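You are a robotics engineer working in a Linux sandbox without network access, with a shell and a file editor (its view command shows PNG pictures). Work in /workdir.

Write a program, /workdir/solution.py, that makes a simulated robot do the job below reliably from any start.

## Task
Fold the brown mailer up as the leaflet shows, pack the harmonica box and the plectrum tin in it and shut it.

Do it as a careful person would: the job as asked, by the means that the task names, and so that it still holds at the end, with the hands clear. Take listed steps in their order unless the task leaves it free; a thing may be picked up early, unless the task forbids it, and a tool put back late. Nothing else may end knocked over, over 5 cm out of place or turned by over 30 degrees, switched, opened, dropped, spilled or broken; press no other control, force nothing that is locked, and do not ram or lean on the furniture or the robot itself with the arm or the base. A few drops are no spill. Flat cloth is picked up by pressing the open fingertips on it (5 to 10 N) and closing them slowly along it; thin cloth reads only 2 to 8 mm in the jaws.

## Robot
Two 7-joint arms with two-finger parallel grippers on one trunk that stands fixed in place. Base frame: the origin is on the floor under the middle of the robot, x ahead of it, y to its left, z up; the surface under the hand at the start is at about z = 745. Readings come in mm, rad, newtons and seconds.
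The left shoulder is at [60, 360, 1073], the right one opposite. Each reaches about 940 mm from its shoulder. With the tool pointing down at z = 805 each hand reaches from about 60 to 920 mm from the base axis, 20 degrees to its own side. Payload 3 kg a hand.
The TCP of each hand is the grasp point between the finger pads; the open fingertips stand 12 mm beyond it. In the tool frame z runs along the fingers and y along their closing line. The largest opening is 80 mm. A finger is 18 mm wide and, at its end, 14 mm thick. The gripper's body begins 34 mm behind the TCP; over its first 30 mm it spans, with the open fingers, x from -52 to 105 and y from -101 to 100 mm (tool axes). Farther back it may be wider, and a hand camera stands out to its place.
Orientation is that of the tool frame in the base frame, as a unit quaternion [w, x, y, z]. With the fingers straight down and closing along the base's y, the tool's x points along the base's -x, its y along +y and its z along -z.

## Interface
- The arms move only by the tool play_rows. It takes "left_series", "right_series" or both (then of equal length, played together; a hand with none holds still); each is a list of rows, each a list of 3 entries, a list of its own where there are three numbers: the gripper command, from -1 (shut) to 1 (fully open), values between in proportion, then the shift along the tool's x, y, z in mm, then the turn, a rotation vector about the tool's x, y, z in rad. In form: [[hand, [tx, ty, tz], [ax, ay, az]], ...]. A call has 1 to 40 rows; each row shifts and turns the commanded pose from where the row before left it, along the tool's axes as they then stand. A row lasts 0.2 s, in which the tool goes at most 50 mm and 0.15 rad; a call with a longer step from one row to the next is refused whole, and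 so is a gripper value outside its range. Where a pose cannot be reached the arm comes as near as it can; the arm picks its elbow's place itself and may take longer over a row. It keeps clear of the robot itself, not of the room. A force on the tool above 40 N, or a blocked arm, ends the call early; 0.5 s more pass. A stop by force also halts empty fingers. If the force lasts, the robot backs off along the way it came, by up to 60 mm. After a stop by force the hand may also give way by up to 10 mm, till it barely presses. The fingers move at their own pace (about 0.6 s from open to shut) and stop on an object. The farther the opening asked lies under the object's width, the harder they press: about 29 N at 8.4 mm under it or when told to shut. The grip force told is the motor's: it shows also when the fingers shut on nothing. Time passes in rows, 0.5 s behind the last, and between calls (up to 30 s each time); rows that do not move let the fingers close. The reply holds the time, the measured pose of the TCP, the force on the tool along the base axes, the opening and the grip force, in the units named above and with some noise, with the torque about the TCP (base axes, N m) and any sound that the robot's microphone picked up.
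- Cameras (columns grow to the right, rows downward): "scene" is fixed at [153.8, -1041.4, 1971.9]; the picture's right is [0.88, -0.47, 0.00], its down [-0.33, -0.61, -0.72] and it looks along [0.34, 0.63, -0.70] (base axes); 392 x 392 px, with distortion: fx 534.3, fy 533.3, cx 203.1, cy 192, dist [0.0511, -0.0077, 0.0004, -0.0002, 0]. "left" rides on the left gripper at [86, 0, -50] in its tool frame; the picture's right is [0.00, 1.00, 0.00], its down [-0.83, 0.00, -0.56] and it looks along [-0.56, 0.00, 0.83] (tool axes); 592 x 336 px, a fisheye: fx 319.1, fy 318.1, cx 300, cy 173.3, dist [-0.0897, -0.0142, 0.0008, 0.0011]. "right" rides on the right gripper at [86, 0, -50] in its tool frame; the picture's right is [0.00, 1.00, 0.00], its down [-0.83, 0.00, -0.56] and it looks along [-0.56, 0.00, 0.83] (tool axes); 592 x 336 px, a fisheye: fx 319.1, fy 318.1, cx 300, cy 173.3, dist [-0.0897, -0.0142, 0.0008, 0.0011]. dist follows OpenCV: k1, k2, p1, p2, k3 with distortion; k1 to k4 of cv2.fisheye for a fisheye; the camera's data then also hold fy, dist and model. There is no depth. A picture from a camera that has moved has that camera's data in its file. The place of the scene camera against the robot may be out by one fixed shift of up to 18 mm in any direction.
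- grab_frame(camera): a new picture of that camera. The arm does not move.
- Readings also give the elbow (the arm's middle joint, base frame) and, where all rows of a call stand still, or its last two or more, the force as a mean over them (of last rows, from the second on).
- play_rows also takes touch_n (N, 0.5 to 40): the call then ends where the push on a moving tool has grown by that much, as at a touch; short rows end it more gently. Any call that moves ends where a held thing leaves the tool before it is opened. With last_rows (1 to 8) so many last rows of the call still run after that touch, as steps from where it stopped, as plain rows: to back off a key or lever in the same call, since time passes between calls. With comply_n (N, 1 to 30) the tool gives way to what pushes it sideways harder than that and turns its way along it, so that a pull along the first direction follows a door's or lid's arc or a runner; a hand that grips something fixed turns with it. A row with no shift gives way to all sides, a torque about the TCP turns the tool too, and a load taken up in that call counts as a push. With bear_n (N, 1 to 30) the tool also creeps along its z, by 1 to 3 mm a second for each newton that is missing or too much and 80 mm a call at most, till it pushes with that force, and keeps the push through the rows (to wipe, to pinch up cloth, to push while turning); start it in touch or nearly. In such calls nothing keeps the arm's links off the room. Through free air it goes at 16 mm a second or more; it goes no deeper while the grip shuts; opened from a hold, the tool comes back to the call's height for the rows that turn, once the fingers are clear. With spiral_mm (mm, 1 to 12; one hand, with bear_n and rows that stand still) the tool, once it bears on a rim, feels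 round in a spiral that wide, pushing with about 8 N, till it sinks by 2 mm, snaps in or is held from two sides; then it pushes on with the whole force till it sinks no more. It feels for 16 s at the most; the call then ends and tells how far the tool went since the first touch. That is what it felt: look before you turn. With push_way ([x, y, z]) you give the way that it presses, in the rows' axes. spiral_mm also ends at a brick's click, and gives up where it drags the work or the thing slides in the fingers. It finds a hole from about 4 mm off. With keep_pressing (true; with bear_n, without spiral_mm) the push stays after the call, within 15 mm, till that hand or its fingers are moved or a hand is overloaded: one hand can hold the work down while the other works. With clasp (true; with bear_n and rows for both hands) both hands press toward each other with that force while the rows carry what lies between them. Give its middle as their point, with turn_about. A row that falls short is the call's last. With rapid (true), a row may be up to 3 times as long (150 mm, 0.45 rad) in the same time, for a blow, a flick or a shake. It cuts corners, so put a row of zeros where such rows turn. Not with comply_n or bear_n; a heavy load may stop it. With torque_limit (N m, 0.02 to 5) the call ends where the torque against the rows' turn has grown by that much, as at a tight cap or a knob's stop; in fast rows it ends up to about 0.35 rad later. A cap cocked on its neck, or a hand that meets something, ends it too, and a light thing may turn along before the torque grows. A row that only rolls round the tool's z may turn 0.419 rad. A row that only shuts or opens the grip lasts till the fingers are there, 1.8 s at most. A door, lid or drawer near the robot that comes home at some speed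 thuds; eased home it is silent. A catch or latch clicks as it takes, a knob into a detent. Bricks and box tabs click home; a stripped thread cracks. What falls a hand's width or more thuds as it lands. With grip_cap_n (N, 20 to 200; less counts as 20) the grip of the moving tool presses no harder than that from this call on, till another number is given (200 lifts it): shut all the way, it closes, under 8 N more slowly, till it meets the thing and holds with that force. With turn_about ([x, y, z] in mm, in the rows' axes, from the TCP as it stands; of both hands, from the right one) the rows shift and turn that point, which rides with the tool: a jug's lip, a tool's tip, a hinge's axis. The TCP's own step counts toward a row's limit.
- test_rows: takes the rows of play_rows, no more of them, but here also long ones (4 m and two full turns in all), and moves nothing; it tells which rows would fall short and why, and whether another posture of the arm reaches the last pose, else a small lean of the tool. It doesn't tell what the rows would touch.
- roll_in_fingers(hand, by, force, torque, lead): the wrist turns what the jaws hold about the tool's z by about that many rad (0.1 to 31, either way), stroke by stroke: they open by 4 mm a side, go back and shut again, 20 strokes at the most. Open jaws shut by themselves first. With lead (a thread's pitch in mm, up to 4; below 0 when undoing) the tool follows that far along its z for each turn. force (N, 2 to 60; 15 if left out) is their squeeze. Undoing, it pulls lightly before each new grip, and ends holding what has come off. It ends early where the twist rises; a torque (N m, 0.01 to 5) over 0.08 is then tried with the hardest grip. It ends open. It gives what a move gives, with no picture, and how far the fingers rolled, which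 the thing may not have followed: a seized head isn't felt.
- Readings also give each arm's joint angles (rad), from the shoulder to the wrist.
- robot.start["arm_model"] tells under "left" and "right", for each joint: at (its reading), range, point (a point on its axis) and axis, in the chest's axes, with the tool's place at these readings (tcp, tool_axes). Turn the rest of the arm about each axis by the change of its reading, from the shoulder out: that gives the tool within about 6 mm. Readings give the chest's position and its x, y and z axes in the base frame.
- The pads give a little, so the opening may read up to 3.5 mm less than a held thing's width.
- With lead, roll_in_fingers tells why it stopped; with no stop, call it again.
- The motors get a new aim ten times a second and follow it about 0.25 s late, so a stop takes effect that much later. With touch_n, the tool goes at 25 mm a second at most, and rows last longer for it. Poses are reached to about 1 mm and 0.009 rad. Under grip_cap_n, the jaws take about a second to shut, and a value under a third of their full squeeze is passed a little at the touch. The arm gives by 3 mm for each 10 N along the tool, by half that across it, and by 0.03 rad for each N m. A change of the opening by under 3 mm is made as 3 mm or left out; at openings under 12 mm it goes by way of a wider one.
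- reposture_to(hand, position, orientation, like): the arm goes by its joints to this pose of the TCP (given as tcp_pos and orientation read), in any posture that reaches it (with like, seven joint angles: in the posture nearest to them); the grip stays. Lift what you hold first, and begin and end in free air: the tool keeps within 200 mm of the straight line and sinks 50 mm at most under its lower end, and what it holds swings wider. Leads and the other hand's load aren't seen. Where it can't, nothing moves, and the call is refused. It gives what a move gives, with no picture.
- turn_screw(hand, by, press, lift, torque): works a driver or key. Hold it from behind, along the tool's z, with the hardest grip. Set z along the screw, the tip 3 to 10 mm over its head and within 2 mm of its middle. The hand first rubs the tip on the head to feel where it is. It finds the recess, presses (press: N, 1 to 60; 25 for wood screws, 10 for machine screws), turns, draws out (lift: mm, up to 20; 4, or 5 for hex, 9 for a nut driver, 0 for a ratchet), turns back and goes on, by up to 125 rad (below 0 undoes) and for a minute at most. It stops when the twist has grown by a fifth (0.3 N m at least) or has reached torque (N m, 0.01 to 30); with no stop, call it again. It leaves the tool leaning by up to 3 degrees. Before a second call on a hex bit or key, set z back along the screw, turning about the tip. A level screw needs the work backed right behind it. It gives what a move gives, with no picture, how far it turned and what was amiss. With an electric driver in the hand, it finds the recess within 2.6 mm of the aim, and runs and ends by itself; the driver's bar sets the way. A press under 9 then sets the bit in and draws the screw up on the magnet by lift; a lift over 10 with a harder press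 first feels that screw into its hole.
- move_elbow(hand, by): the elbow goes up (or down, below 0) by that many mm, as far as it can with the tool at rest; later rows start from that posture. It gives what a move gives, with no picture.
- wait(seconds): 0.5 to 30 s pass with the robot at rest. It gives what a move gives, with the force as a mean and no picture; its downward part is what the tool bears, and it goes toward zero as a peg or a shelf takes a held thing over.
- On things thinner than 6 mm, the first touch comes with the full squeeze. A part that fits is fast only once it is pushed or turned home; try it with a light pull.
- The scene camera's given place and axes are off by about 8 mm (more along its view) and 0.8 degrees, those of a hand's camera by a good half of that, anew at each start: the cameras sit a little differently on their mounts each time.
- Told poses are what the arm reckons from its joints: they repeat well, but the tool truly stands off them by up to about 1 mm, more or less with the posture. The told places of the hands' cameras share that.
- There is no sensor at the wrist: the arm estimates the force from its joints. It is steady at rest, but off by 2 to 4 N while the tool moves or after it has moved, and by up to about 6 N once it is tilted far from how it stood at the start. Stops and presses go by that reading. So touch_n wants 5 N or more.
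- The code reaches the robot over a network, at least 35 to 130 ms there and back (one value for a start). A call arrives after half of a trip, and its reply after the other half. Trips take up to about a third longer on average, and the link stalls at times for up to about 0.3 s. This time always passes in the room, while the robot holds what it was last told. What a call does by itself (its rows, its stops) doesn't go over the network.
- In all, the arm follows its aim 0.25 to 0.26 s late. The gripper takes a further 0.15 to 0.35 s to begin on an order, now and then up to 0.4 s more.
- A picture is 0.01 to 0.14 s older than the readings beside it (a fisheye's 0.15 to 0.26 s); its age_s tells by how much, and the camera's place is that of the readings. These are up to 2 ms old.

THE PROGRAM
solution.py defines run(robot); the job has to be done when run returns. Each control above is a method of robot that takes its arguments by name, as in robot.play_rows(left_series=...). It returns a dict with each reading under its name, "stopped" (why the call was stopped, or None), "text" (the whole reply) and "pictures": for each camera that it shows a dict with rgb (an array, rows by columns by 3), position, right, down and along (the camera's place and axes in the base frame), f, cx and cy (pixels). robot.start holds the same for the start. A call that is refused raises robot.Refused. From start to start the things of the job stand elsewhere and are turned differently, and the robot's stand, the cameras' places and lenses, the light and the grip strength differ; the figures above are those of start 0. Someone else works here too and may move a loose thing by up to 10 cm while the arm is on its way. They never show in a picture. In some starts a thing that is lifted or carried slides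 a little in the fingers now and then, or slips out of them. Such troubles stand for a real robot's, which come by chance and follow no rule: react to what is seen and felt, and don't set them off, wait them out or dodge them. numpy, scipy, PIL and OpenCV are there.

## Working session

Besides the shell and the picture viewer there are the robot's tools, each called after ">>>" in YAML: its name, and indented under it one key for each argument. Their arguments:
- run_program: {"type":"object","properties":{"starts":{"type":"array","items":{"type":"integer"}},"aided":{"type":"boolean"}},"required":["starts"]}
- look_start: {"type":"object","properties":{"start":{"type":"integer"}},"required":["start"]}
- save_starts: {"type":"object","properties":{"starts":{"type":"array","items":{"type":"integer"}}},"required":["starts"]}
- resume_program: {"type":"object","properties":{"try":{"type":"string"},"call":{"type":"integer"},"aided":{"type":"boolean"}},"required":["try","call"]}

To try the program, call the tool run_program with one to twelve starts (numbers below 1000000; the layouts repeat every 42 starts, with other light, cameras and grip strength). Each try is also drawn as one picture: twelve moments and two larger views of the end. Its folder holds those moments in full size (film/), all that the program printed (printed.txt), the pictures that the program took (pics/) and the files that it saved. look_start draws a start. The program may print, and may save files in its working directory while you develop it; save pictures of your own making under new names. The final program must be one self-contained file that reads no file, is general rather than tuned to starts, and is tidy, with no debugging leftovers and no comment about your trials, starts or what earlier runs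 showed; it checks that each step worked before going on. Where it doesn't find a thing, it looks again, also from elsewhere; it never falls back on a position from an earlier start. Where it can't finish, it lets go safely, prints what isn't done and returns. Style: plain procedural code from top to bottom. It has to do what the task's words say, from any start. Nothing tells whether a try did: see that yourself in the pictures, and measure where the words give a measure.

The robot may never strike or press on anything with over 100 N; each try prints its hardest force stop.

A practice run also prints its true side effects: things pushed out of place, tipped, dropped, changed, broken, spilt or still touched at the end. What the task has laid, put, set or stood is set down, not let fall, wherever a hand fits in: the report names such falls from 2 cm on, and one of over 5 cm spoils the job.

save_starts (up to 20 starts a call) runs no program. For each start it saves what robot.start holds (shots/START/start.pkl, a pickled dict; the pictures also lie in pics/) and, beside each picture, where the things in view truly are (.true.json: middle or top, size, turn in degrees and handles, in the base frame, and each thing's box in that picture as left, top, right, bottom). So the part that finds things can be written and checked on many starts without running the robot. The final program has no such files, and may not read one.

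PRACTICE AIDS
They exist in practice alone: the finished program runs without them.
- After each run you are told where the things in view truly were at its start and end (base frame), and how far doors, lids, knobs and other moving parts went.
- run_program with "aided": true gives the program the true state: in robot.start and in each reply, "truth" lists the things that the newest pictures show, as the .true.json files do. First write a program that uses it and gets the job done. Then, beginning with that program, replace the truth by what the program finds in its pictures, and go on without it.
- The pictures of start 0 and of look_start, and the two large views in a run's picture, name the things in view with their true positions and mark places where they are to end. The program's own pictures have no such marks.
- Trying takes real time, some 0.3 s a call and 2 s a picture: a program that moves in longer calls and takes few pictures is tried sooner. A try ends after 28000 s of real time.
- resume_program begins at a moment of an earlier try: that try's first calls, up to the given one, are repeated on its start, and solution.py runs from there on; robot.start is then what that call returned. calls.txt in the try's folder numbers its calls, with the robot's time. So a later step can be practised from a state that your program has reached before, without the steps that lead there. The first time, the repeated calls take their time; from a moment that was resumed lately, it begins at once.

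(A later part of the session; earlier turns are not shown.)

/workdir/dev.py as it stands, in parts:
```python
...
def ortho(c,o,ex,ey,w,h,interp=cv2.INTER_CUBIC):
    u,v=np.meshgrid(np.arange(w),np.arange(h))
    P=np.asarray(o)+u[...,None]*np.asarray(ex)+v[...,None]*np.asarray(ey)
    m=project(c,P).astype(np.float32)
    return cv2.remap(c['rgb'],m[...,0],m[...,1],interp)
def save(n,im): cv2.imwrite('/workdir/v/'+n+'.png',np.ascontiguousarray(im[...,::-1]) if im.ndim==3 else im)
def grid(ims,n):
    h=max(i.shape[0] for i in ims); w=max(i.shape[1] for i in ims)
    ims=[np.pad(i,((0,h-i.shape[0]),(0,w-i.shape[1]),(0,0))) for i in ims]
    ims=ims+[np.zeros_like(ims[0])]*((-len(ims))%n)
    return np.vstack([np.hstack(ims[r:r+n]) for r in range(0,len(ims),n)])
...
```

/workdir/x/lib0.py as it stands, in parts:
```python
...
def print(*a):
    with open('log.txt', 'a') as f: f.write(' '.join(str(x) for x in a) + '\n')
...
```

```bash
cd /workdir && cat x/lib0.py && cat mk lg
```

```text
import numpy as np, pickle, re
from scipy.spatial.transform import Rotation as Rot
A = np.array
np.set_printoptions(suppress=True, precision=1)
def print(*a):
    with open('log.txt', 'a') as f: f.write(' '.join(str(x) for x in a) + '\n')
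def mat(q): return Rot.from_quat([q[1], q[2], q[3], q[0]]).as_matrix()
def quat(R):
    q = Rot.from_matrix(R).as_quat(); return [float(q[3]), float(q[0]), float(q[1]), float(q[2])]
def rx(a): return Rot.from_euler('x', a, degrees=True).as_matrix()
def ry(a): return Rot.from_euler('y', a, degrees=True).as_matrix()
def rz(a): return Rot.from_euler('z', a, degrees=True).as_matrix()
def ori(az, pitch=0, roll=0):
    """az: direction of the camera side (tool x) in the mailer frame; pitch>0 leans the body toward the camera side; roll>0 leans it toward tool +y"""
    return rz(az) @ np.diag([1., -1, -1]) @ ry(-pitch) @ rx(roll)
class G: pass
def init(robot):
    G.robot = robot; G.r = robot.start; G.T = {}; G.pics = []; G.cmd = {}; G.grip = {}
    note(robot.start)
    for h in ('left', 'right'):
        sync(h); G.grip[h] = G.r[h + '_grip_width'] / 40 - 1
def sync(h): G.cmd[h] = (A(G.r[h + '_tcp_pos']), mat(G.r[h + '_orientation']))
def note(r):
    if 'left_tcp_pos' in r: G.r = r
    for t in r.get('truth', []): G.T[t['name'].replace('brown mailer ', '')] = t
def frame(c=None, yaw=None):
    t = G.T['brown mailer']
    G.o = A(list((t['centre'] if c is None else c)[:2]) + [745.]); G.R = rz(t['yaw'] if yaw is None else yaw)
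def loc(p): return G.R.T @ (A(p) - G.o)
G.sg = 1
def W(p, R, tip=(0, 0, 12), g=None, v=None):
    if G.sg < 0:
        p = A(p, float) * [-1, 1, 1]; R = np.diag([-1., 1, 1]) @ R @ np.diag([1., -1, 1]); tip = A(tip, float) * [1, -1, 1]
    return dict(p=G.o + G.R @ (A(p, float) - R @ A(tip, float)), R=G.R @ R, g=g, v=v)
def gw(w): return w / 40 - 1
def plan(h, ws, v):
    p, R = G.cmd[h]; g = G.grip[h]; segs = []
    for w in ws:
        vv = w['v'] or v
        n = max(1, np.linalg.norm(w['p'] - p) / (vv * .2), Rot.from_matrix(R.T @ w['R']).magnitude() / min(.14, vv * .2 / 150))
        segs.append(int(np.ceil(n - 1e-6))); p, R = w['p'], w['R']
    return segs
def move(left=None, right=None, v=200, hold=0, say=None, **kw):
    if G.sg < 0: left, right = right, left
    ws = {h: ([w] if isinstance(w, dict) else w) for h, w in (('left', left), ('right', right)) if w is not None}
    segs = {h: plan(h, ws[h], v) for h in ws}
    if len(ws) == 2 and len(ws['left']) == len(ws['right']):
        m = [max(a, b) for a, b in zip(segs['left'], segs['right'])]; segs = dict(left=m, right=m)
    rows = {}
    for h in ws:
        p, R = G.cmd[h]; g = G.grip[h]; rows[h] = []
        for w, n in zip(ws[h], segs[h]):
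            if w['g'] is not None: g = gw(w['g'])
            rv = Rot.from_matrix(R.T @ w['R']).as_rotvec()
            for i in range(n):
                Ri = R @ Rot.from_rotvec(rv * i / n).as_matrix()
                rows[h].append([float(g), (Ri.T @ (w['p'] - p) / n).tolist(), (rv / n).tolist()])
            p, R = w['p'], w['R']
        G.cmd[h] = (p, R); G.grip[h] = g
    N = max(len(r) for r in rows.values()) + hold
    for h in rows: rows[h] += [[float(G.grip[h]), [0, 0, 0], [0, 0, 0]]] * (N - len(rows[h]))
    for i in range(0, N, 40):
        r = G.robot.play_rows(**{h + '_series': rows[h][i:i + 40] for h in rows}, **kw); note(r)
        extra = [l for l in r['text'].split('\n') if not l.startswith(('left_', 'right_', 'chest', 'time_s', 'left joints', 'right joints', 'stops so far'))]
        if extra: print('   !!', [re.sub('out of reach, approached as far as the arm can|the arm would|\(1 is at the shoulder.*?\)', '', e)[:100] for e in extra])
        if r['stopped'] or any('out of reach' in k for k in r):
            for h in rows: sync(h)
            break
    if say is not None: status(say, list(ws))
    return r
def status(say='', hands=('left', 'right')):
    s = '%5.1f %s' % (G.r['time_s'], say)
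    for h in hands:
        p = A(G.r[h + '_tcp_pos']); R = mat(G.r[h + '_orientation'])
        s += ' | %s tip%s err%s F%s w%.1f' % (h[0], np.round(loc(p + R[:, 2] * 12), 1), np.round(G.R.T @ (p - G.cmd[h][0]), 1), np.round(G.R.T @ A(G.r[h + '_wrist_force']), 1), G.r[h + '_grip_width'])
    print(s)
SH = {'front wall': 'F', 'back wall': 'B', 'left front ear': 'lfe', 'right front ear': 'rfe', 'left back ear': 'lbe', 'right back ear': 'rbe', 'left outer wall': 'lo', 'left wall top': 'lt', 'left inner wall': 'li', 'right outer wall': 'ro', 'right wall top': 'rt', 'right inner wall': 'ri', 'lid': 'L', 'left lid wing': 'lw', 'right lid wing': 'rw', 'tuck flap': 'T'}
def angles(r=None):
    r = r or G.last if hasattr(G, 'last') and r is not None else (r or G.r)
    T = {t['name'].replace('brown mailer ', ''): t for t in r.get('truth', [])}
    s = ' '.join('%s=%.0f' % (SH[k], T[k]['now']) for k in SH if k in T and abs(T[k]['now']) > .4)
    s += ' ?' + ','.join(SH[k] for k in SH if k not in T)
    if 'brown mailer' in T: m = T['brown mailer']; s += ' M%s yaw %s tilt %s' % (np.round(loc(m['centre'])), m['yaw'], m['tilt'])
    print('      ', s)
def snap(c='scene'):
    r = G.robot.grab_frame(camera=c); note(r); G.pics.append(r['pictures'][c]); angles(r); return r['pictures'][c]
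def wait(s): note(G.robot.wait(seconds=s))
def variant():
    x = G.robot.start['pictures']['scene']['position'][0]
    return int(np.argmin(np.abs(A([153.2, 234.1, 169.7, -116.5, 273.0, 258.9, 242.8]) - x)))
def cs(a): return np.cos(np.radians(a)), np.sin(np.radians(a))
def sec(h0, az, s, z, roll, tip, g=None, v=None):
    """pose in the section through hinge point h0; tool +y (finger O) points outward"""
    c, n = cs(az); u = A([n, -c, 0])
    return W(A([h0[0], h0[1], 0.]) + u * s + [0, 0, z], ori(az, 0, roll), tip, g=g, v=v)
def overview(h='left'):
    o = 'right' if h == 'left' else 'left'; sg = 1 if h == 'left' else -1
    move(**{h: W([0, -110, 300], ori(-90)), o: W([sg * 380, -50, 300], ori(-90))}, hold=1); snap(h)
def shove(x):
    d = x - G.T['brown mailer']['centre'][0]; H = ori(-90); s = 1 if d < 0 else -1
    def both(y, z, v=None): return [W([k * 185, y, z], H, g=20, v=v) for k in (-1, 1)]
    def go(*ps, **kw): move([p[0] for p in ps], [p[1] for p in ps], **kw)
    go(both(s * 70, 60), both(s * 70, 6), hold=1); y = s * 60.5 + d
    go(both(s * 70, .6, 12), both(y, .6, 80), both(y + s * 8, 2), both(y + s * 8, 70)); frame()
def press(h, pts, R, d=4.5, z=3, g=None, say='hold', **other):
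    x, y = pts[-1][:2]
    move(**{h: [W(p, R, g=g) for p in pts] + [W([x, y, z + 7], R, g=g)]}, **other, hold=1); move(**{h: W([x, y, z - d], R)}, v=11, say=say)
def rows_to(h, ws, step=5):
    p, R = G.cmd[h]; rows = []
    for w, n in ws:
        rv = Rot.from_matrix(R.T @ w['R']).as_rotvec()
        for i in range(n):
            Ri = R @ Rot.from_rotvec(rv * i / n).as_matrix()
            rows.append([float(G.grip[h]), (Ri.T @ (w['p'] - p) / n).tolist(), (rv / n).tolist()])
        p, R = w['p'], w['R']
    return rows
#!/bin/bash
cat "$@" > /workdir/solution.py
#!/usr/bin/env python3
import sys,glob,re
a=sys.argv[1:]
ds=sorted(glob.glob('/workdir/runs/*'))
if a and not a[0].isdigit(): sel=[d for d in ds if a[0] in d]
else:
    last=ds[-1].split('/')[-1][:3]
    sel=[d for d in ds if d.split('/')[-1].startswith(last)]
    if a: sel=[d for d in sel if d.endswith('start'+a[0])]
for d in sel:
    print('==',d)
    try: t=open(d+'/log.txt').read()
    except Exception as e: print(e); t=''
    t=re.sub(r' \?[a-zA-Z,]*','',t).replace(' tilt 0\n','\n')
    t=re.sub(r'\n {7}',' >> ',t); t=re.sub(r'  +',' ',t).replace('[ ','[')
    print(t)
    try: print(''.join(open(d+'/printed.txt').readlines()[-8:]))
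    except Exception: pass
```

```bash
cd /workdir && cat x/e5.py && ls x runs
```

```text
def back1():
    H = ori(-90)
    def side(t, x=60, dz=0, v=None):
        c, s = cs(t); return W([x, 56.5 + 191 * c - 10.5 * s, 191 * s + 10.5 * c + dz], rx(t * .65) @ ori(-90, 0, -42), (0, -40, 12), g=80, v=v)
    move([W([-20, -108, 70], H, g=40), W([-20, -108, 8], H), W([-20, -108, -7, ], H, v=30)], [W([200, 200, 120], H), side(0, 90, 40), side(0, 90, 6)], hold=1, say='seesaw'); angles()
    move(right=[side(0, 84, v=20), side(0, 60, v=50)], say='under')
    move([W([-20, -108, 8], H, v=50), W([-20, -108, 30], H)]); angles()
    press('left', [[-55, -10, 30]], ori(-110, 15), g=30, d=3)
    for ts in ((5, 10, 20), (30, 45, 60), (72, 84)):
        move(right=[side(t, v=120) for t in ts], say='up'); angles()
    move(right=[side(60), side(40), side(25), side(22, 100), side(22, 150, 40)], hold=1); angles()
def front1(top):
    def arc(a, r=55, v=None): return W([60, -56.5 - r * cs(a)[0], r * cs(a)[1]], ori(0, 0, 33), (0, 40, 12), g=80, v=v)
    move(right=[W([200, -30, 130], ori(0)), arc(50, 130), arc(-5, 80), arc(-7)], say='under')
    move(right=[arc(a, v=70) for a in np.linspace(5, top, 7)], say='F'); angles()
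    move(right=[arc(a) for a in np.linspace(top, top * .3, 4)] + [arc(top * .3, 80), arc(50, 150)]); angles()
def back2(top):
    def far(t, r=212, v=None):
        c, s = cs(t); lean = np.interp(t, [25, 80, 170], [17, 0, -35])
        return W([40, 56.5 + r * c, 1.5 + r * s], ori(0, 0, -lean), (0, -40, 12), g=80, v=v)
    press('left', [[-180, 0, 80]], ori(180, 20), g=70, d=3, right=[W([200, 200, 190], ori(0)), far(40, 275), far(27, 250)])
    move(right=far(25), v=80); angles()
    for ts in ((35, 50, 65), (80, 95, 110), (125, 140, 155), (top,)):
        move(right=[far(t, v=150) for t in ts], say='to %d' % ts[-1]); angles()
    move(right=[far(t) for t in (150, 130, 110, 90, 70)] + [far(70, 260)], hold=1); angles()
def backear():
    R = ori(-90, 30)
    def I(x, y, z=32, v=None): return W([x, y, z], R, (0, 46.6, 12), g=80, v=v)
    move(right=[W([270, 150, 260], ori(-45)), W([270, 20, 150], ori(-90)), I(150, 20, 60), I(150, 40)])
    move(right=I(150, 106), v=80, say='push wing'); angles()
    move(right=I(124, 106), v=60); angles()
    for ps in (((122, 75), (120, 50)), ((112, 32), (98, 24)), ((75, 24), (58, 32)), ((50, 45), (48, 55)), ((48, 68),)):
        move(right=[I(*p) for p in ps], v=70, say='ear'); angles()
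    move(right=[I(48, 35), I(48, 20, 90), I(170, 20, 100)], v=120, hold=1); angles()
def front2():
    def F(t, g, r=42, x=-50, p=0, v=None):
        c, s = cs(t); return W([x, -56.5 - r * c, 1.5 + r * s], rx(90 - t) @ ori(180, p), g=g, v=v)
    move([W([-150, -100, 130], ori(180)), F(58, 40, 100), F(58, 40, v=80)], [W([250, -60, 130], ori(0))])
    move(F(58, 0), hold=4, say='grip'); angles()
    move([F(t, 0) for t in (70, 90, 110, 129)], v=120, hold=1, say='over'); angles()
    move([F(t, 0) for t in (110, 90, 70)], v=150); move(F(70, 16), hold=3); angles()
    move([F(70, 16, 38, -60, 20), F(70, 0, 38, -60, 20)], v=80, hold=4); move(F(90, 0, 38, -60, 20), v=120, say='regrip'); angles()
def frontear():
    R = ori(0, 15)
    def I(x, y, z=31, g=50, v=None): return W([x, y, z], R, (0, -25, 12), g=g, v=v)
    move(right=[I(140, -95, 100), I(118, -92)])
    move(right=[I(118, -60), I(112, -40), I(98, -30), I(80, -30), I(60, -33)], v=70, hold=1, say='ear'); angles()
    move(right=I(60, -30, g=2), hold=5, say='pinch'); angles()
    move(right=[I(60, -30, g=70)], hold=3); angles()
    move(right=[I(60, -30, 90, g=70), I(200, -30, 120, g=70)]); angles()
def roll():
    P = G.cmd['left']
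    def tilt(a, v=None):
        c = G.o + G.R @ A([-88, 0, 0.]); Q = G.R @ ry(-a) @ G.R.T
        return dict(p=c + Q @ (P[0] - c) + [0, 0, a * .6], R=Q @ P[1], g=None, v=v)
    def O(t, r=119, dz=0, v=None):
        c, s = cs(t); return W([88 + r * c, -15, r * s + 10 * c + dz], ori(-90, 0, -np.interp(t, [0, 45, 90], [41, 38, 20])), (0, -40, 12), g=80, v=v)
    move(right=[W([260, -15, 130], ori(-90)), O(0, 150, 60), O(0, 150, 6)]); move(tilt(6, 40), hold=1, say='tilt'); angles()
    move(right=[O(0, 144, v=20), O(0, v=50)], say='under')
    move(tilt(0, 40), say='untilt'); angles()
    for ts in ((10, 20, 35), (50, 70, 85)):
        move(right=[O(t, v=100) for t in ts], hold=1, say='up'); angles()
    move(right=[O(60), O(40), O(38, 150)], hold=1); angles()
    g = 42
    def I(x, z, lean, v=None): return W([x, -10, z], ori(-90, 0, -lean), (0, g / 2 + 13.2, 12), g=g, v=v)
    def arc(t): c, s = cs(t); return I(88 + 130 * c + 4, 1.5 + 130 * s - 20, 25)
    move(right=[I(205, 130, 25), I(200, 66, 25)])
    move(right=[arc(t) for t in (42, 55, 70, 85, 92)], v=80, hold=1, say='outer'); angles()
    def over(f, r=43): c, s = cs(f); return I(85 - r * s + 2 * c, 66 + r * c + 2 * s, np.interp(f, [0, 90], [25, 10]))
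    for fs in ((15, 30, 45), (60, 75, 90)):
        move(right=[over(f) for f in fs], v=60, hold=1, say='over'); angles()
    def C(z, g, x=None, v=None): return W([89.5 - g / 2 + 1 if x is None else x, -10, z], ori(-90), g=g, v=v)
    move(right=[C(52, 42), C(40, 42)], v=40, hold=1, say='down'); angles()
    move(right=[C(25, 42)], v=40, hold=1, say='down'); angles()
    move(right=[C(25, 34), C(25, 26), C(25, 18)], v=20, hold=2, say='close'); angles()
    move(right=[C(25, 12, 84.8), C(25, 0, 84.8)], v=20, hold=5, say='pinch'); angles()
    move(right=C(25, 30, 84.8), hold=3); angles()
    move(right=[C(100, 30, 84.8), W([200, 0, 150], ori(-90))]); angles()
    move(dict(p=P[0], R=P[1], g=30, v=None), hold=4); angles()
def run(robot):
    init(robot); frame(); V = variant(); print('variant', V)
    overview()
    if V == 4:
        shove(347); back1(); move(W([-55, -10, 80], ori(-110, 15)), W([200, 0, 150], ori(-90))); frame(); shove(460); back2(170); backear()
    if V == 1:
        shove(325)
        press('left', [[-100, 20, 80], [-60, 25, 40]], ori(-90), g=10, d=3)
        for a in (-30, -60, -90):
            def arc(a): c, s = cs(a); return W([70, -56.5 - 52 * c + 2 * s, 1.5 + 52 * s + 2 * c], ori(-90, 0, -20), (0, -14, 12), g=2)
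            move(right=[arc(50), arc(10)] + [arc(b) for b in np.linspace(0, a, 4)], v=100, hold=1, say='to %d' % a); angles()
            move(right=[arc(b) for b in np.linspace(a, 10, 4)], v=100, hold=1); angles()
    if V == 0:
        shove(347)
        press('left', [[-100, 20, 100], [-60, 20, 60]], ori(180, 10), g=30, d=3); front1(110)
        move([W([-60, 20, 100], ori(180, 10)), W([-185, -60, 100], ori(-90))], [W([185, -60, 130], ori(-90))]); frame(); shove(490); front2(); frontear(); roll()
runs:
002_start1
005_start0
006_start0
007_start30
008_start30
009_start30
011_start114
011_start156
011_start30
011_start72
012_start114
012_start156
012_start30
012_start72
013_start114
013_start30
013_start72
014_start114
014_start30
014_start72
015_start114
015_start156
015_start198
015_start30
015_start72
016_start198
016_start30
016_start72
017_start198
018_start198
018_start30
018_start72

x:
e1.py
e2.py
e3.py
e4.py
e5.py
lib0.py
```

View /workdir/start0/pics/000_scene.png

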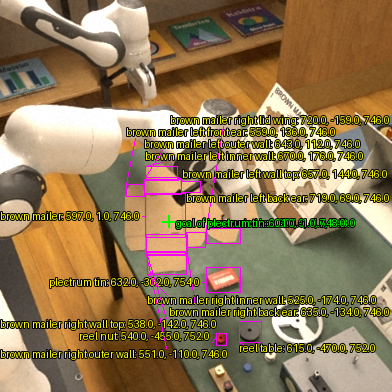

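```bash
cd /workdir && ls v | head -50; ls runs/018_start198 runs/018_start198/film; cat dev.py; python3 -c "
import json;d=json.load(open('shots/30/pics/000_scene.true.json'));print(json.dumps(d)[:3000])"
```

```text
a.png
b.png
m0.png
m1.png
m2.png
o0.png
o1.png
o2.png
o3.png
s0_left.png
s0_right.png
s0_scene.png
runs/018_start198:
calls.txt
film
film.png
log.txt
pics
printed.txt
solution.py

runs/018_start198/film:
00_0s.png
01_6s.png
02_21s.png
03_27s.png
04_32s.png
05_38s.png
06_58s.png
07_65s.png
08_71s.png
09_77s.png
10_88s.png
11_93s.png
import cv2, numpy as np, pickle, json
def project(c, P):
    P=np.asarray(P,float); d=P-np.asarray(c['position'])
    x=d@np.asarray(c['right']); y=d@np.asarray(c['down']); z=d@np.asarray(c['along'])
    k=c['dist']
    if c['model']=='fisheye':
        r=np.hypot(x,y)+1e-9; t=np.arctan2(r,z); t2=t*t
        s=t*(1+t2*(k[0]+t2*(k[1]+t2*(k[2]+t2*k[3]))))/r
        u=x*s; v=y*s; ok=t<1.2
    else:
        ok=z>1; z=np.maximum(z,1); x=x/z;y=y/z; r2=x*x+y*y; s=1+r2*(k[0]+r2*(k[1]+r2*k[4]))
        u=x*s+2*k[2]*x*y+k[3]*(r2+2*x*x); v=y*s+k[2]*(r2+2*y*y)+2*k[3]*x*y
    return np.stack([np.where(ok,u*c['f']+c['cx'],-1e3),np.where(ok,v*c['fy']+c['cy'],-1e3)],-1)
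def ortho(c,o,ex,ey,w,h,interp=cv2.INTER_CUBIC):
    u,v=np.meshgrid(np.arange(w),np.arange(h))
    P=np.asarray(o)+u[...,None]*np.asarray(ex)+v[...,None]*np.asarray(ey)
    m=project(c,P).astype(np.float32)
    return cv2.remap(c['rgb'],m[...,0],m[...,1],interp)
def save(n,im): cv2.imwrite('/workdir/v/'+n+'.png',np.ascontiguousarray(im[...,::-1]) if im.ndim==3 else im)
def grid(ims,n):
    h=max(i.shape[0] for i in ims); w=max(i.shape[1] for i in ims)
    ims=[np.pad(i,((0,h-i.shape[0]),(0,w-i.shape[1]),(0,0))) for i in ims]
    ims=ims+[np.zeros_like(ims[0])]*((-len(ims))%n)
    return np.vstack([np.hstack(ims[r:r+n]) for r in range(0,len(ims),n)])
def loadpic(path):
    c=json.load(open(path[:-4]+'.json')); c['rgb']=cv2.imread(path)[...,::-1].copy(); return c
{"time_s": 0.0, "things": [{"name": "brown mailer", "centre": [469.0, 6.0, 746.0], "size": [176.0, 113.0, 3.0], "yaw": -92.0, "tilt": 0, "foot_top_z": [745.0, 748.0], "box": [144, 228, 253, 327]}, {"name": "harmonica box", "centre": [598.0, 214.0, 756.0], "size": [105.0, 34.0, 22.0], "yaw": -112.0, "tilt": 0, "foot_top_z": [745.0, 767.0], "box": [157, 153, 189, 198]}, {"name": "brown mailer inside", "top": [473.0, 6.0, 748.0], "size": [132.0, 86.0], "yaw": -92.0}, {"name": "plectrum tin", "centre": [643.0, -279.0, 754.0], "size": [79.0, 51.0, 19.0], "yaw": -165.0, "tilt": 0, "foot_top_z": [745.0, 764.0]}, {"name": "reel table", "centre": [465.0, -420.0, 752.0], "size": [54.0, 54.0, 14.0], "yaw": -90.0, "tilt": 0, "foot_top_z": [745.0, 759.0]}, {"name": "brown mailer right inner wall", "centre": [462.0, -183.0, 746.0], "handles": [[462.0, -206.0, 746.0]], "moves": "turns", "axis": [-1.0, 0.03, 0.0], "pivot": [463.0, -152.0, 746.0], "now": 0.0, "shut_open": [90.0, 0.0], "box": [237, 338, 257, 371]}, {"name": "empty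 reel", "centre": [590.0, -452.0, 750.0], "size": [127.0, 125.0, 11.0], "yaw": -90.0, "tilt": 0, "foot_top_z": [745.0, 756.0]}, {"name": "brown mailer right wall top", "centre": [463.0, -149.0, 746.0], "moves": "turns", "axis": [-1.0, 0.03, 0.0], "pivot": [464.0, -145.0, 746.0], "now": -0.0, "shut_open": [90.0, 0.0], "box": [235, 332, 255, 353]}, {"name": "brown mailer left inner wall", "centre": [475.0, 195.0, 746.0], "handles": [[476.0, 219.0, 746.0]], "moves": "turns", "axis": [1.0, -0.03, 0.0], "pivot": [474.0, 164.0, 746.0], "now": 0.0, "shut_open": [90.0, 0.0], "box": [106, 193, 165, 238]}, {"name": "brown mailer right back ear", "centre": [552.0, -107.0, 746.0], "handles": [[547.0, -126.0, 746.0]], "moves": "turns", "axis": [-1.0, 0.03, 0.0], "pivot": [555.0, -82.0, 746.0], "now": 0.0, "shut_open": [90.0, 0.0], "box": [252, 266, 275, 294]}, {"name": "reel nut", "centre": [390.0, -405.0, 752.0], "size": [27.0, 27.0, 15.0], "yaw": -90.0, "tilt": 0, "foot_top_z": [745.0, 760.0]}, {"name": "brown mailer left wall top", "centre": [474.0, 161.0, 746.0], "moves": "turns", "axis": [1.0, -0.03, 0.0], "pivot": [474.0, 157.0, 746.0], "now": 0.0, "shut_open": [90.0, 0.0], "box": [123, 209, 167, 241]}, {"name": "brown mailer right outer wall", "centre": [465.0, -114.0, 746.0], "moves": "turns", "axis": [-1.0, 0.03, 0.0], "pivot": [466.0, -82.0, 746.0], "now": -0.0, "shut_open": [90.0, 0.0], "box": [208, 287, 262, 353]}, {"name": "brown mailer right lid wing", "centre": [640.0, -100.0, 746.0], "handles": [[651.0, -123.0, 746.0]], "moves": "turns", "axis": [-1.0, 0.03, 0.0], "pivot": [639.0, -77.0, 746.0], "now": 0.0, "shut_open": [90.0, 0.0], "box": [272, 248, 288, 265]}, {"name": "guide roller", "centre": [475.0, -500.0, 754.0], "size": [25.0, 25.0, 18.0], "yaw": -90.0, "tilt":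 0, "foot_top_z": [745.0, 763.0]}, {"name": "brown mailer left back ear", "centre": [559.0, 113.0, 746.0], "handles": [[556.0, 133.0, 746.0]], "moves": "turns", "axis": [
```

```bash
cd /workdir && python3 -c "
import pickle,dev,cv2
P=pickle.load(open('runs/006_start0/pics.pkl','rb'))
print(len(P))
ims=[p['rgb'] for p in P]
dev.save('a',dev.grid(ims[:8],2))
"
```

```text
23
```

View /workdir/v/a.png

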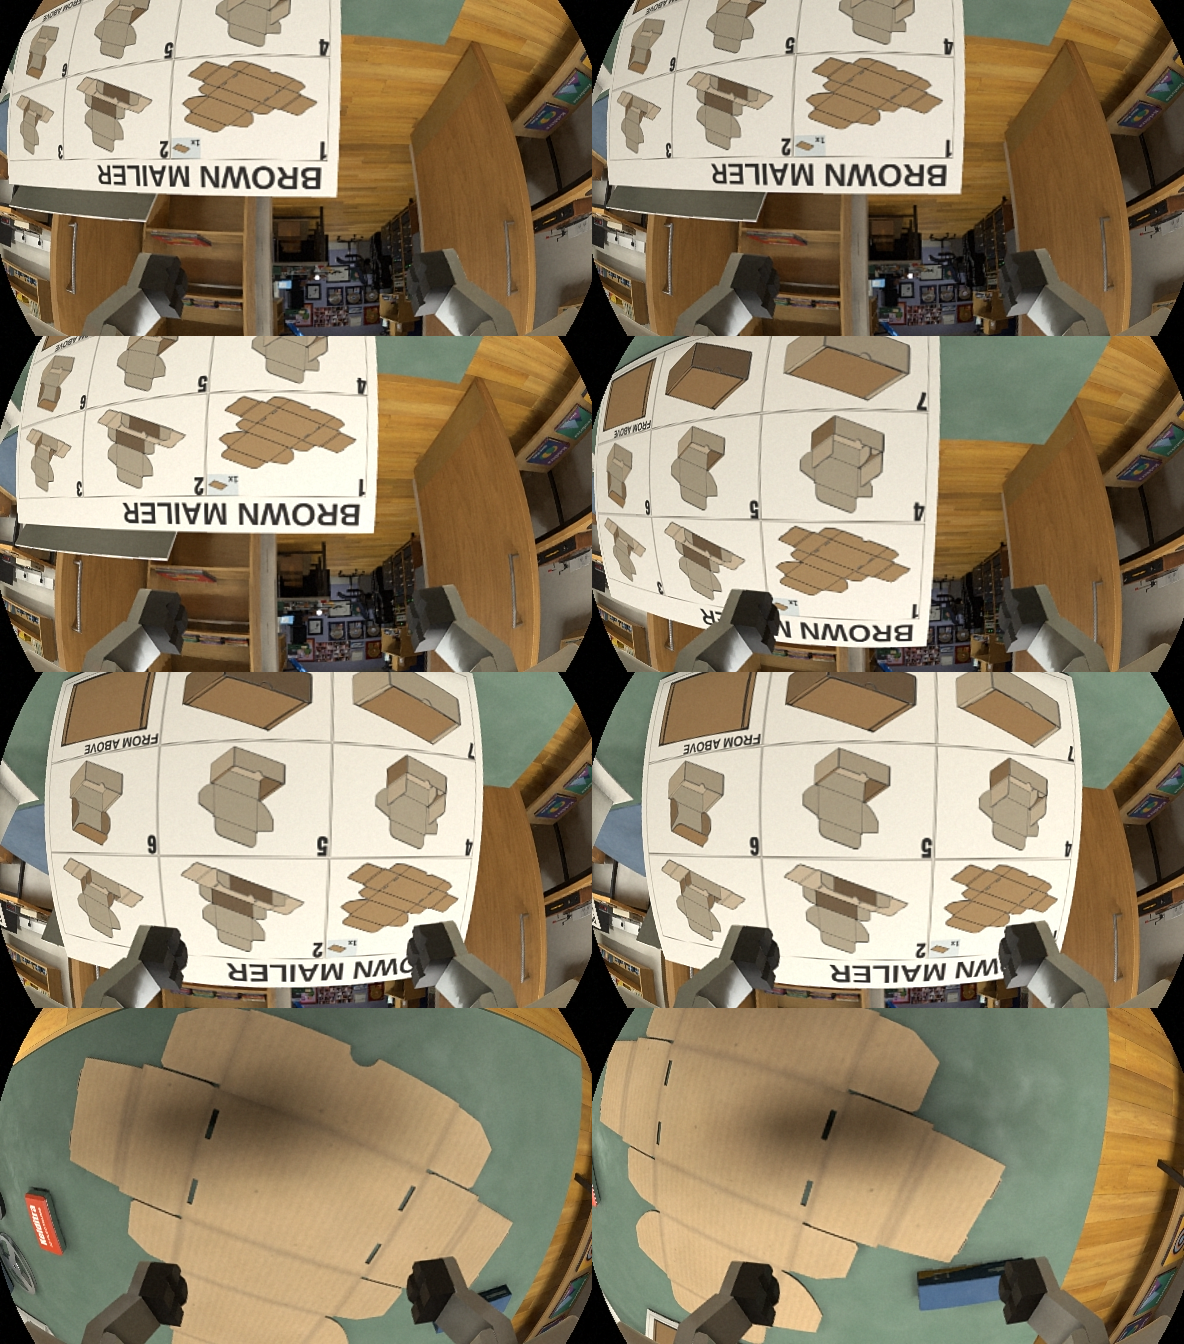

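```bash
cd /workdir && sed -i "s/re.sub('out of reach, approached/re.sub(r'out of reach, approached/" x/lib0.py && python3 -c "
import pickle,dev,cv2,json,numpy as np
P=pickle.load(open('runs/006_start0/pics.pkl','rb'))
t=[x for x in json.load(open('shots/0/pics/000_scene.true.json'))['things'] if x['name']=='brown mailer'][0]
print(t)
a=np.radians(t['yaw']); ex=np.array([np.cos(a),np.sin(a),0]); ey=np.array([-np.sin(a),np.cos(a),0]); o=np.array(t['centre'][:2]+[748.])
for i,p in enumerate(P):
    d=np.array(p['position'])-o; al=np.array(p['along']); hit=d-al*d[2]/al[2]
    print(i,np.round([d@ex,d@ey,d[2]]),np.round([hit@ex,hit@ey]))
"; ls v
```

```text
{'name': 'brown mailer', 'centre': [597.0, 1.0, 746.0], 'size': [176.0, 113.0, 3.0], 'yaw': -113.0, 'tilt': 0, 'foot_top_z': [745.0, 748.0], 'box': [145, 193, 185, 237]}
0 [-161.  152.  334.] [-507.  969.]
1 [-134.  163.  333.] [-481.  978.]
2 [-131.  163.  332.] [-478.  981.]
3 [-145.  115.  234.] [-389.  688.]
4 [-26. 167. 234.] [-267.  729.]
5 [-16. 169. 234.] [-256.  731.]
6 [  46. -104.  217.] [  9. -14.]
7 [ -97. -100.  218.] [-136.   -9.]
8 [180. -91. 216.] [143.  -2.]
9 [ 45.  25. 218.] [  6. 117.]
10 [  14. -182.  217.] [-25. -92.]
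11 [ 18.  85. 211.] [-38. 218.]
12 [-56.  59. 202.] [-111.  186.]
13 [ 64.  78. 202.] [ 10. 205.]
14 [ -67. -174.  252.] [-134.  -15.]
15 [231.  58. 219.] [-1682.  -757.]
16 [232.  57. 219.] [-1676.  -753.]
17 [232.  57. 219.] [-1674.  -753.]
18 [232.  57. 219.] [-1674.  -753.]
19 [232.  58. 219.] [-1673.  -752.]
20 [ 1.133e+03 -1.000e+00  1.224e+03] [-127.  116.]
21 [232.  58. 219.] [-1674.  -752.]
22 [232.  58. 219.] [-1673.  -752.]
a.png
b.png
m0.png
m1.png
m2.png
o0.png
o1.png
o2.png
o3.png
s0_left.png
s0_right.png
s0_scene.png
```

View /workdir/v/o0.png

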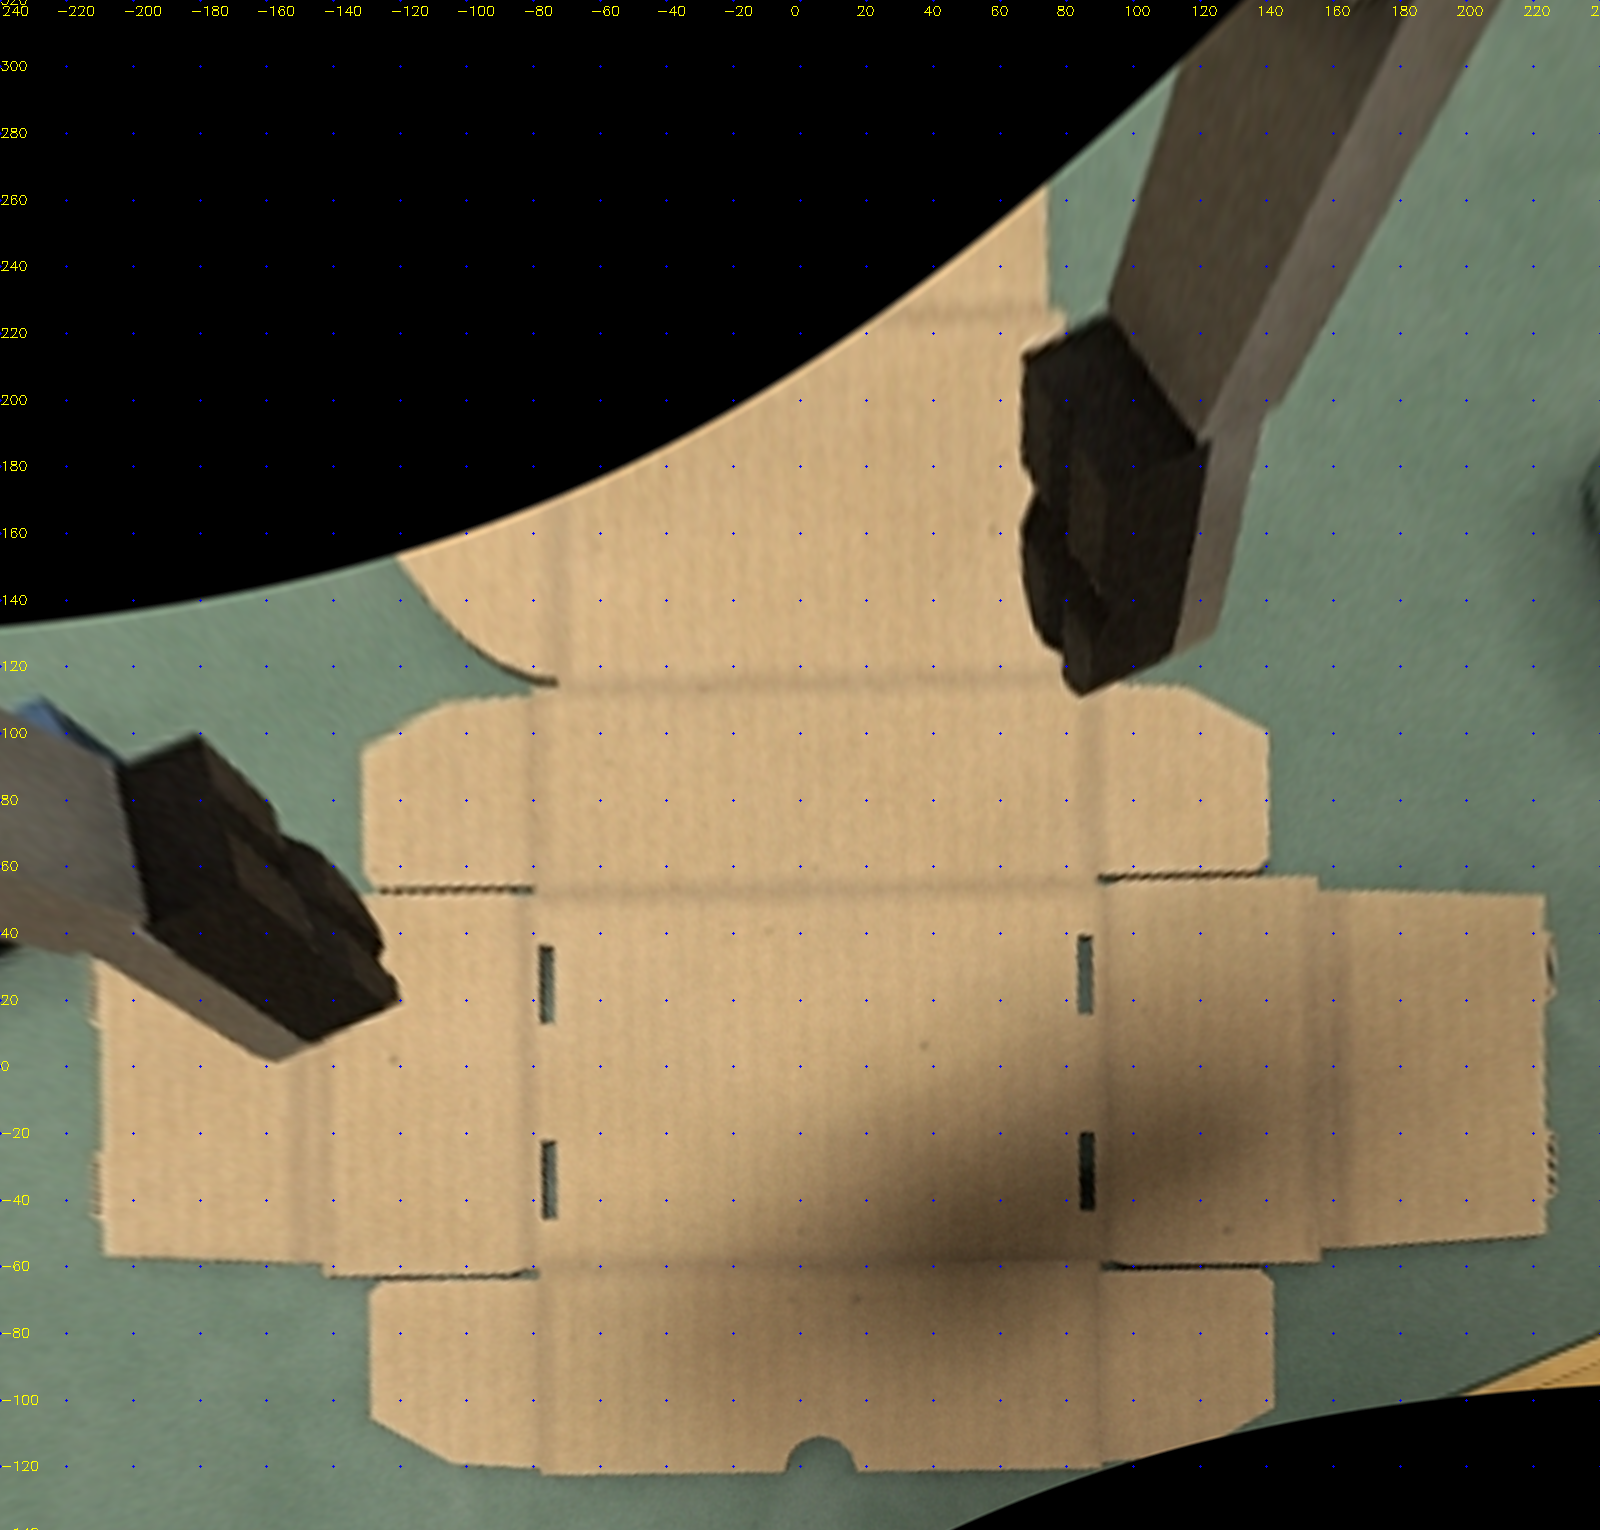

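```bash
cd /workdir && python3 -c "
import pickle,dev,cv2,json,numpy as np
P=pickle.load(open('runs/006_start0/pics.pkl','rb'))
a=np.radians(-113); ex=np.array([np.cos(a),np.sin(a),0]); ey=np.array([-np.sin(a),np.cos(a),0]); o=np.array([597,1,748.])
ims=[]
for i,x0 in ((12,-150),(13,20)):
    im=dev.ortho(P[i],o+ex*x0+ey*300,ex/3,-ey/3,390,600).copy()
    for x in range(-140,160,20):
        for y in range(100,301,20):
            u,v=(x-x0)*3,(300-y)*3; cv2.circle(im,(u,v),1,(0,0,255),-1)
            if y==280: cv2.putText(im,str(x),(u-12,12),0,.35,(255,255,0))
            if u in (30,60): cv2.putText(im,str(y),(0,v+4),0,.35,(255,255,0))
    ims.append(im)
dev.save('a',np.hstack(ims))
"
```

```text
(no output)
```

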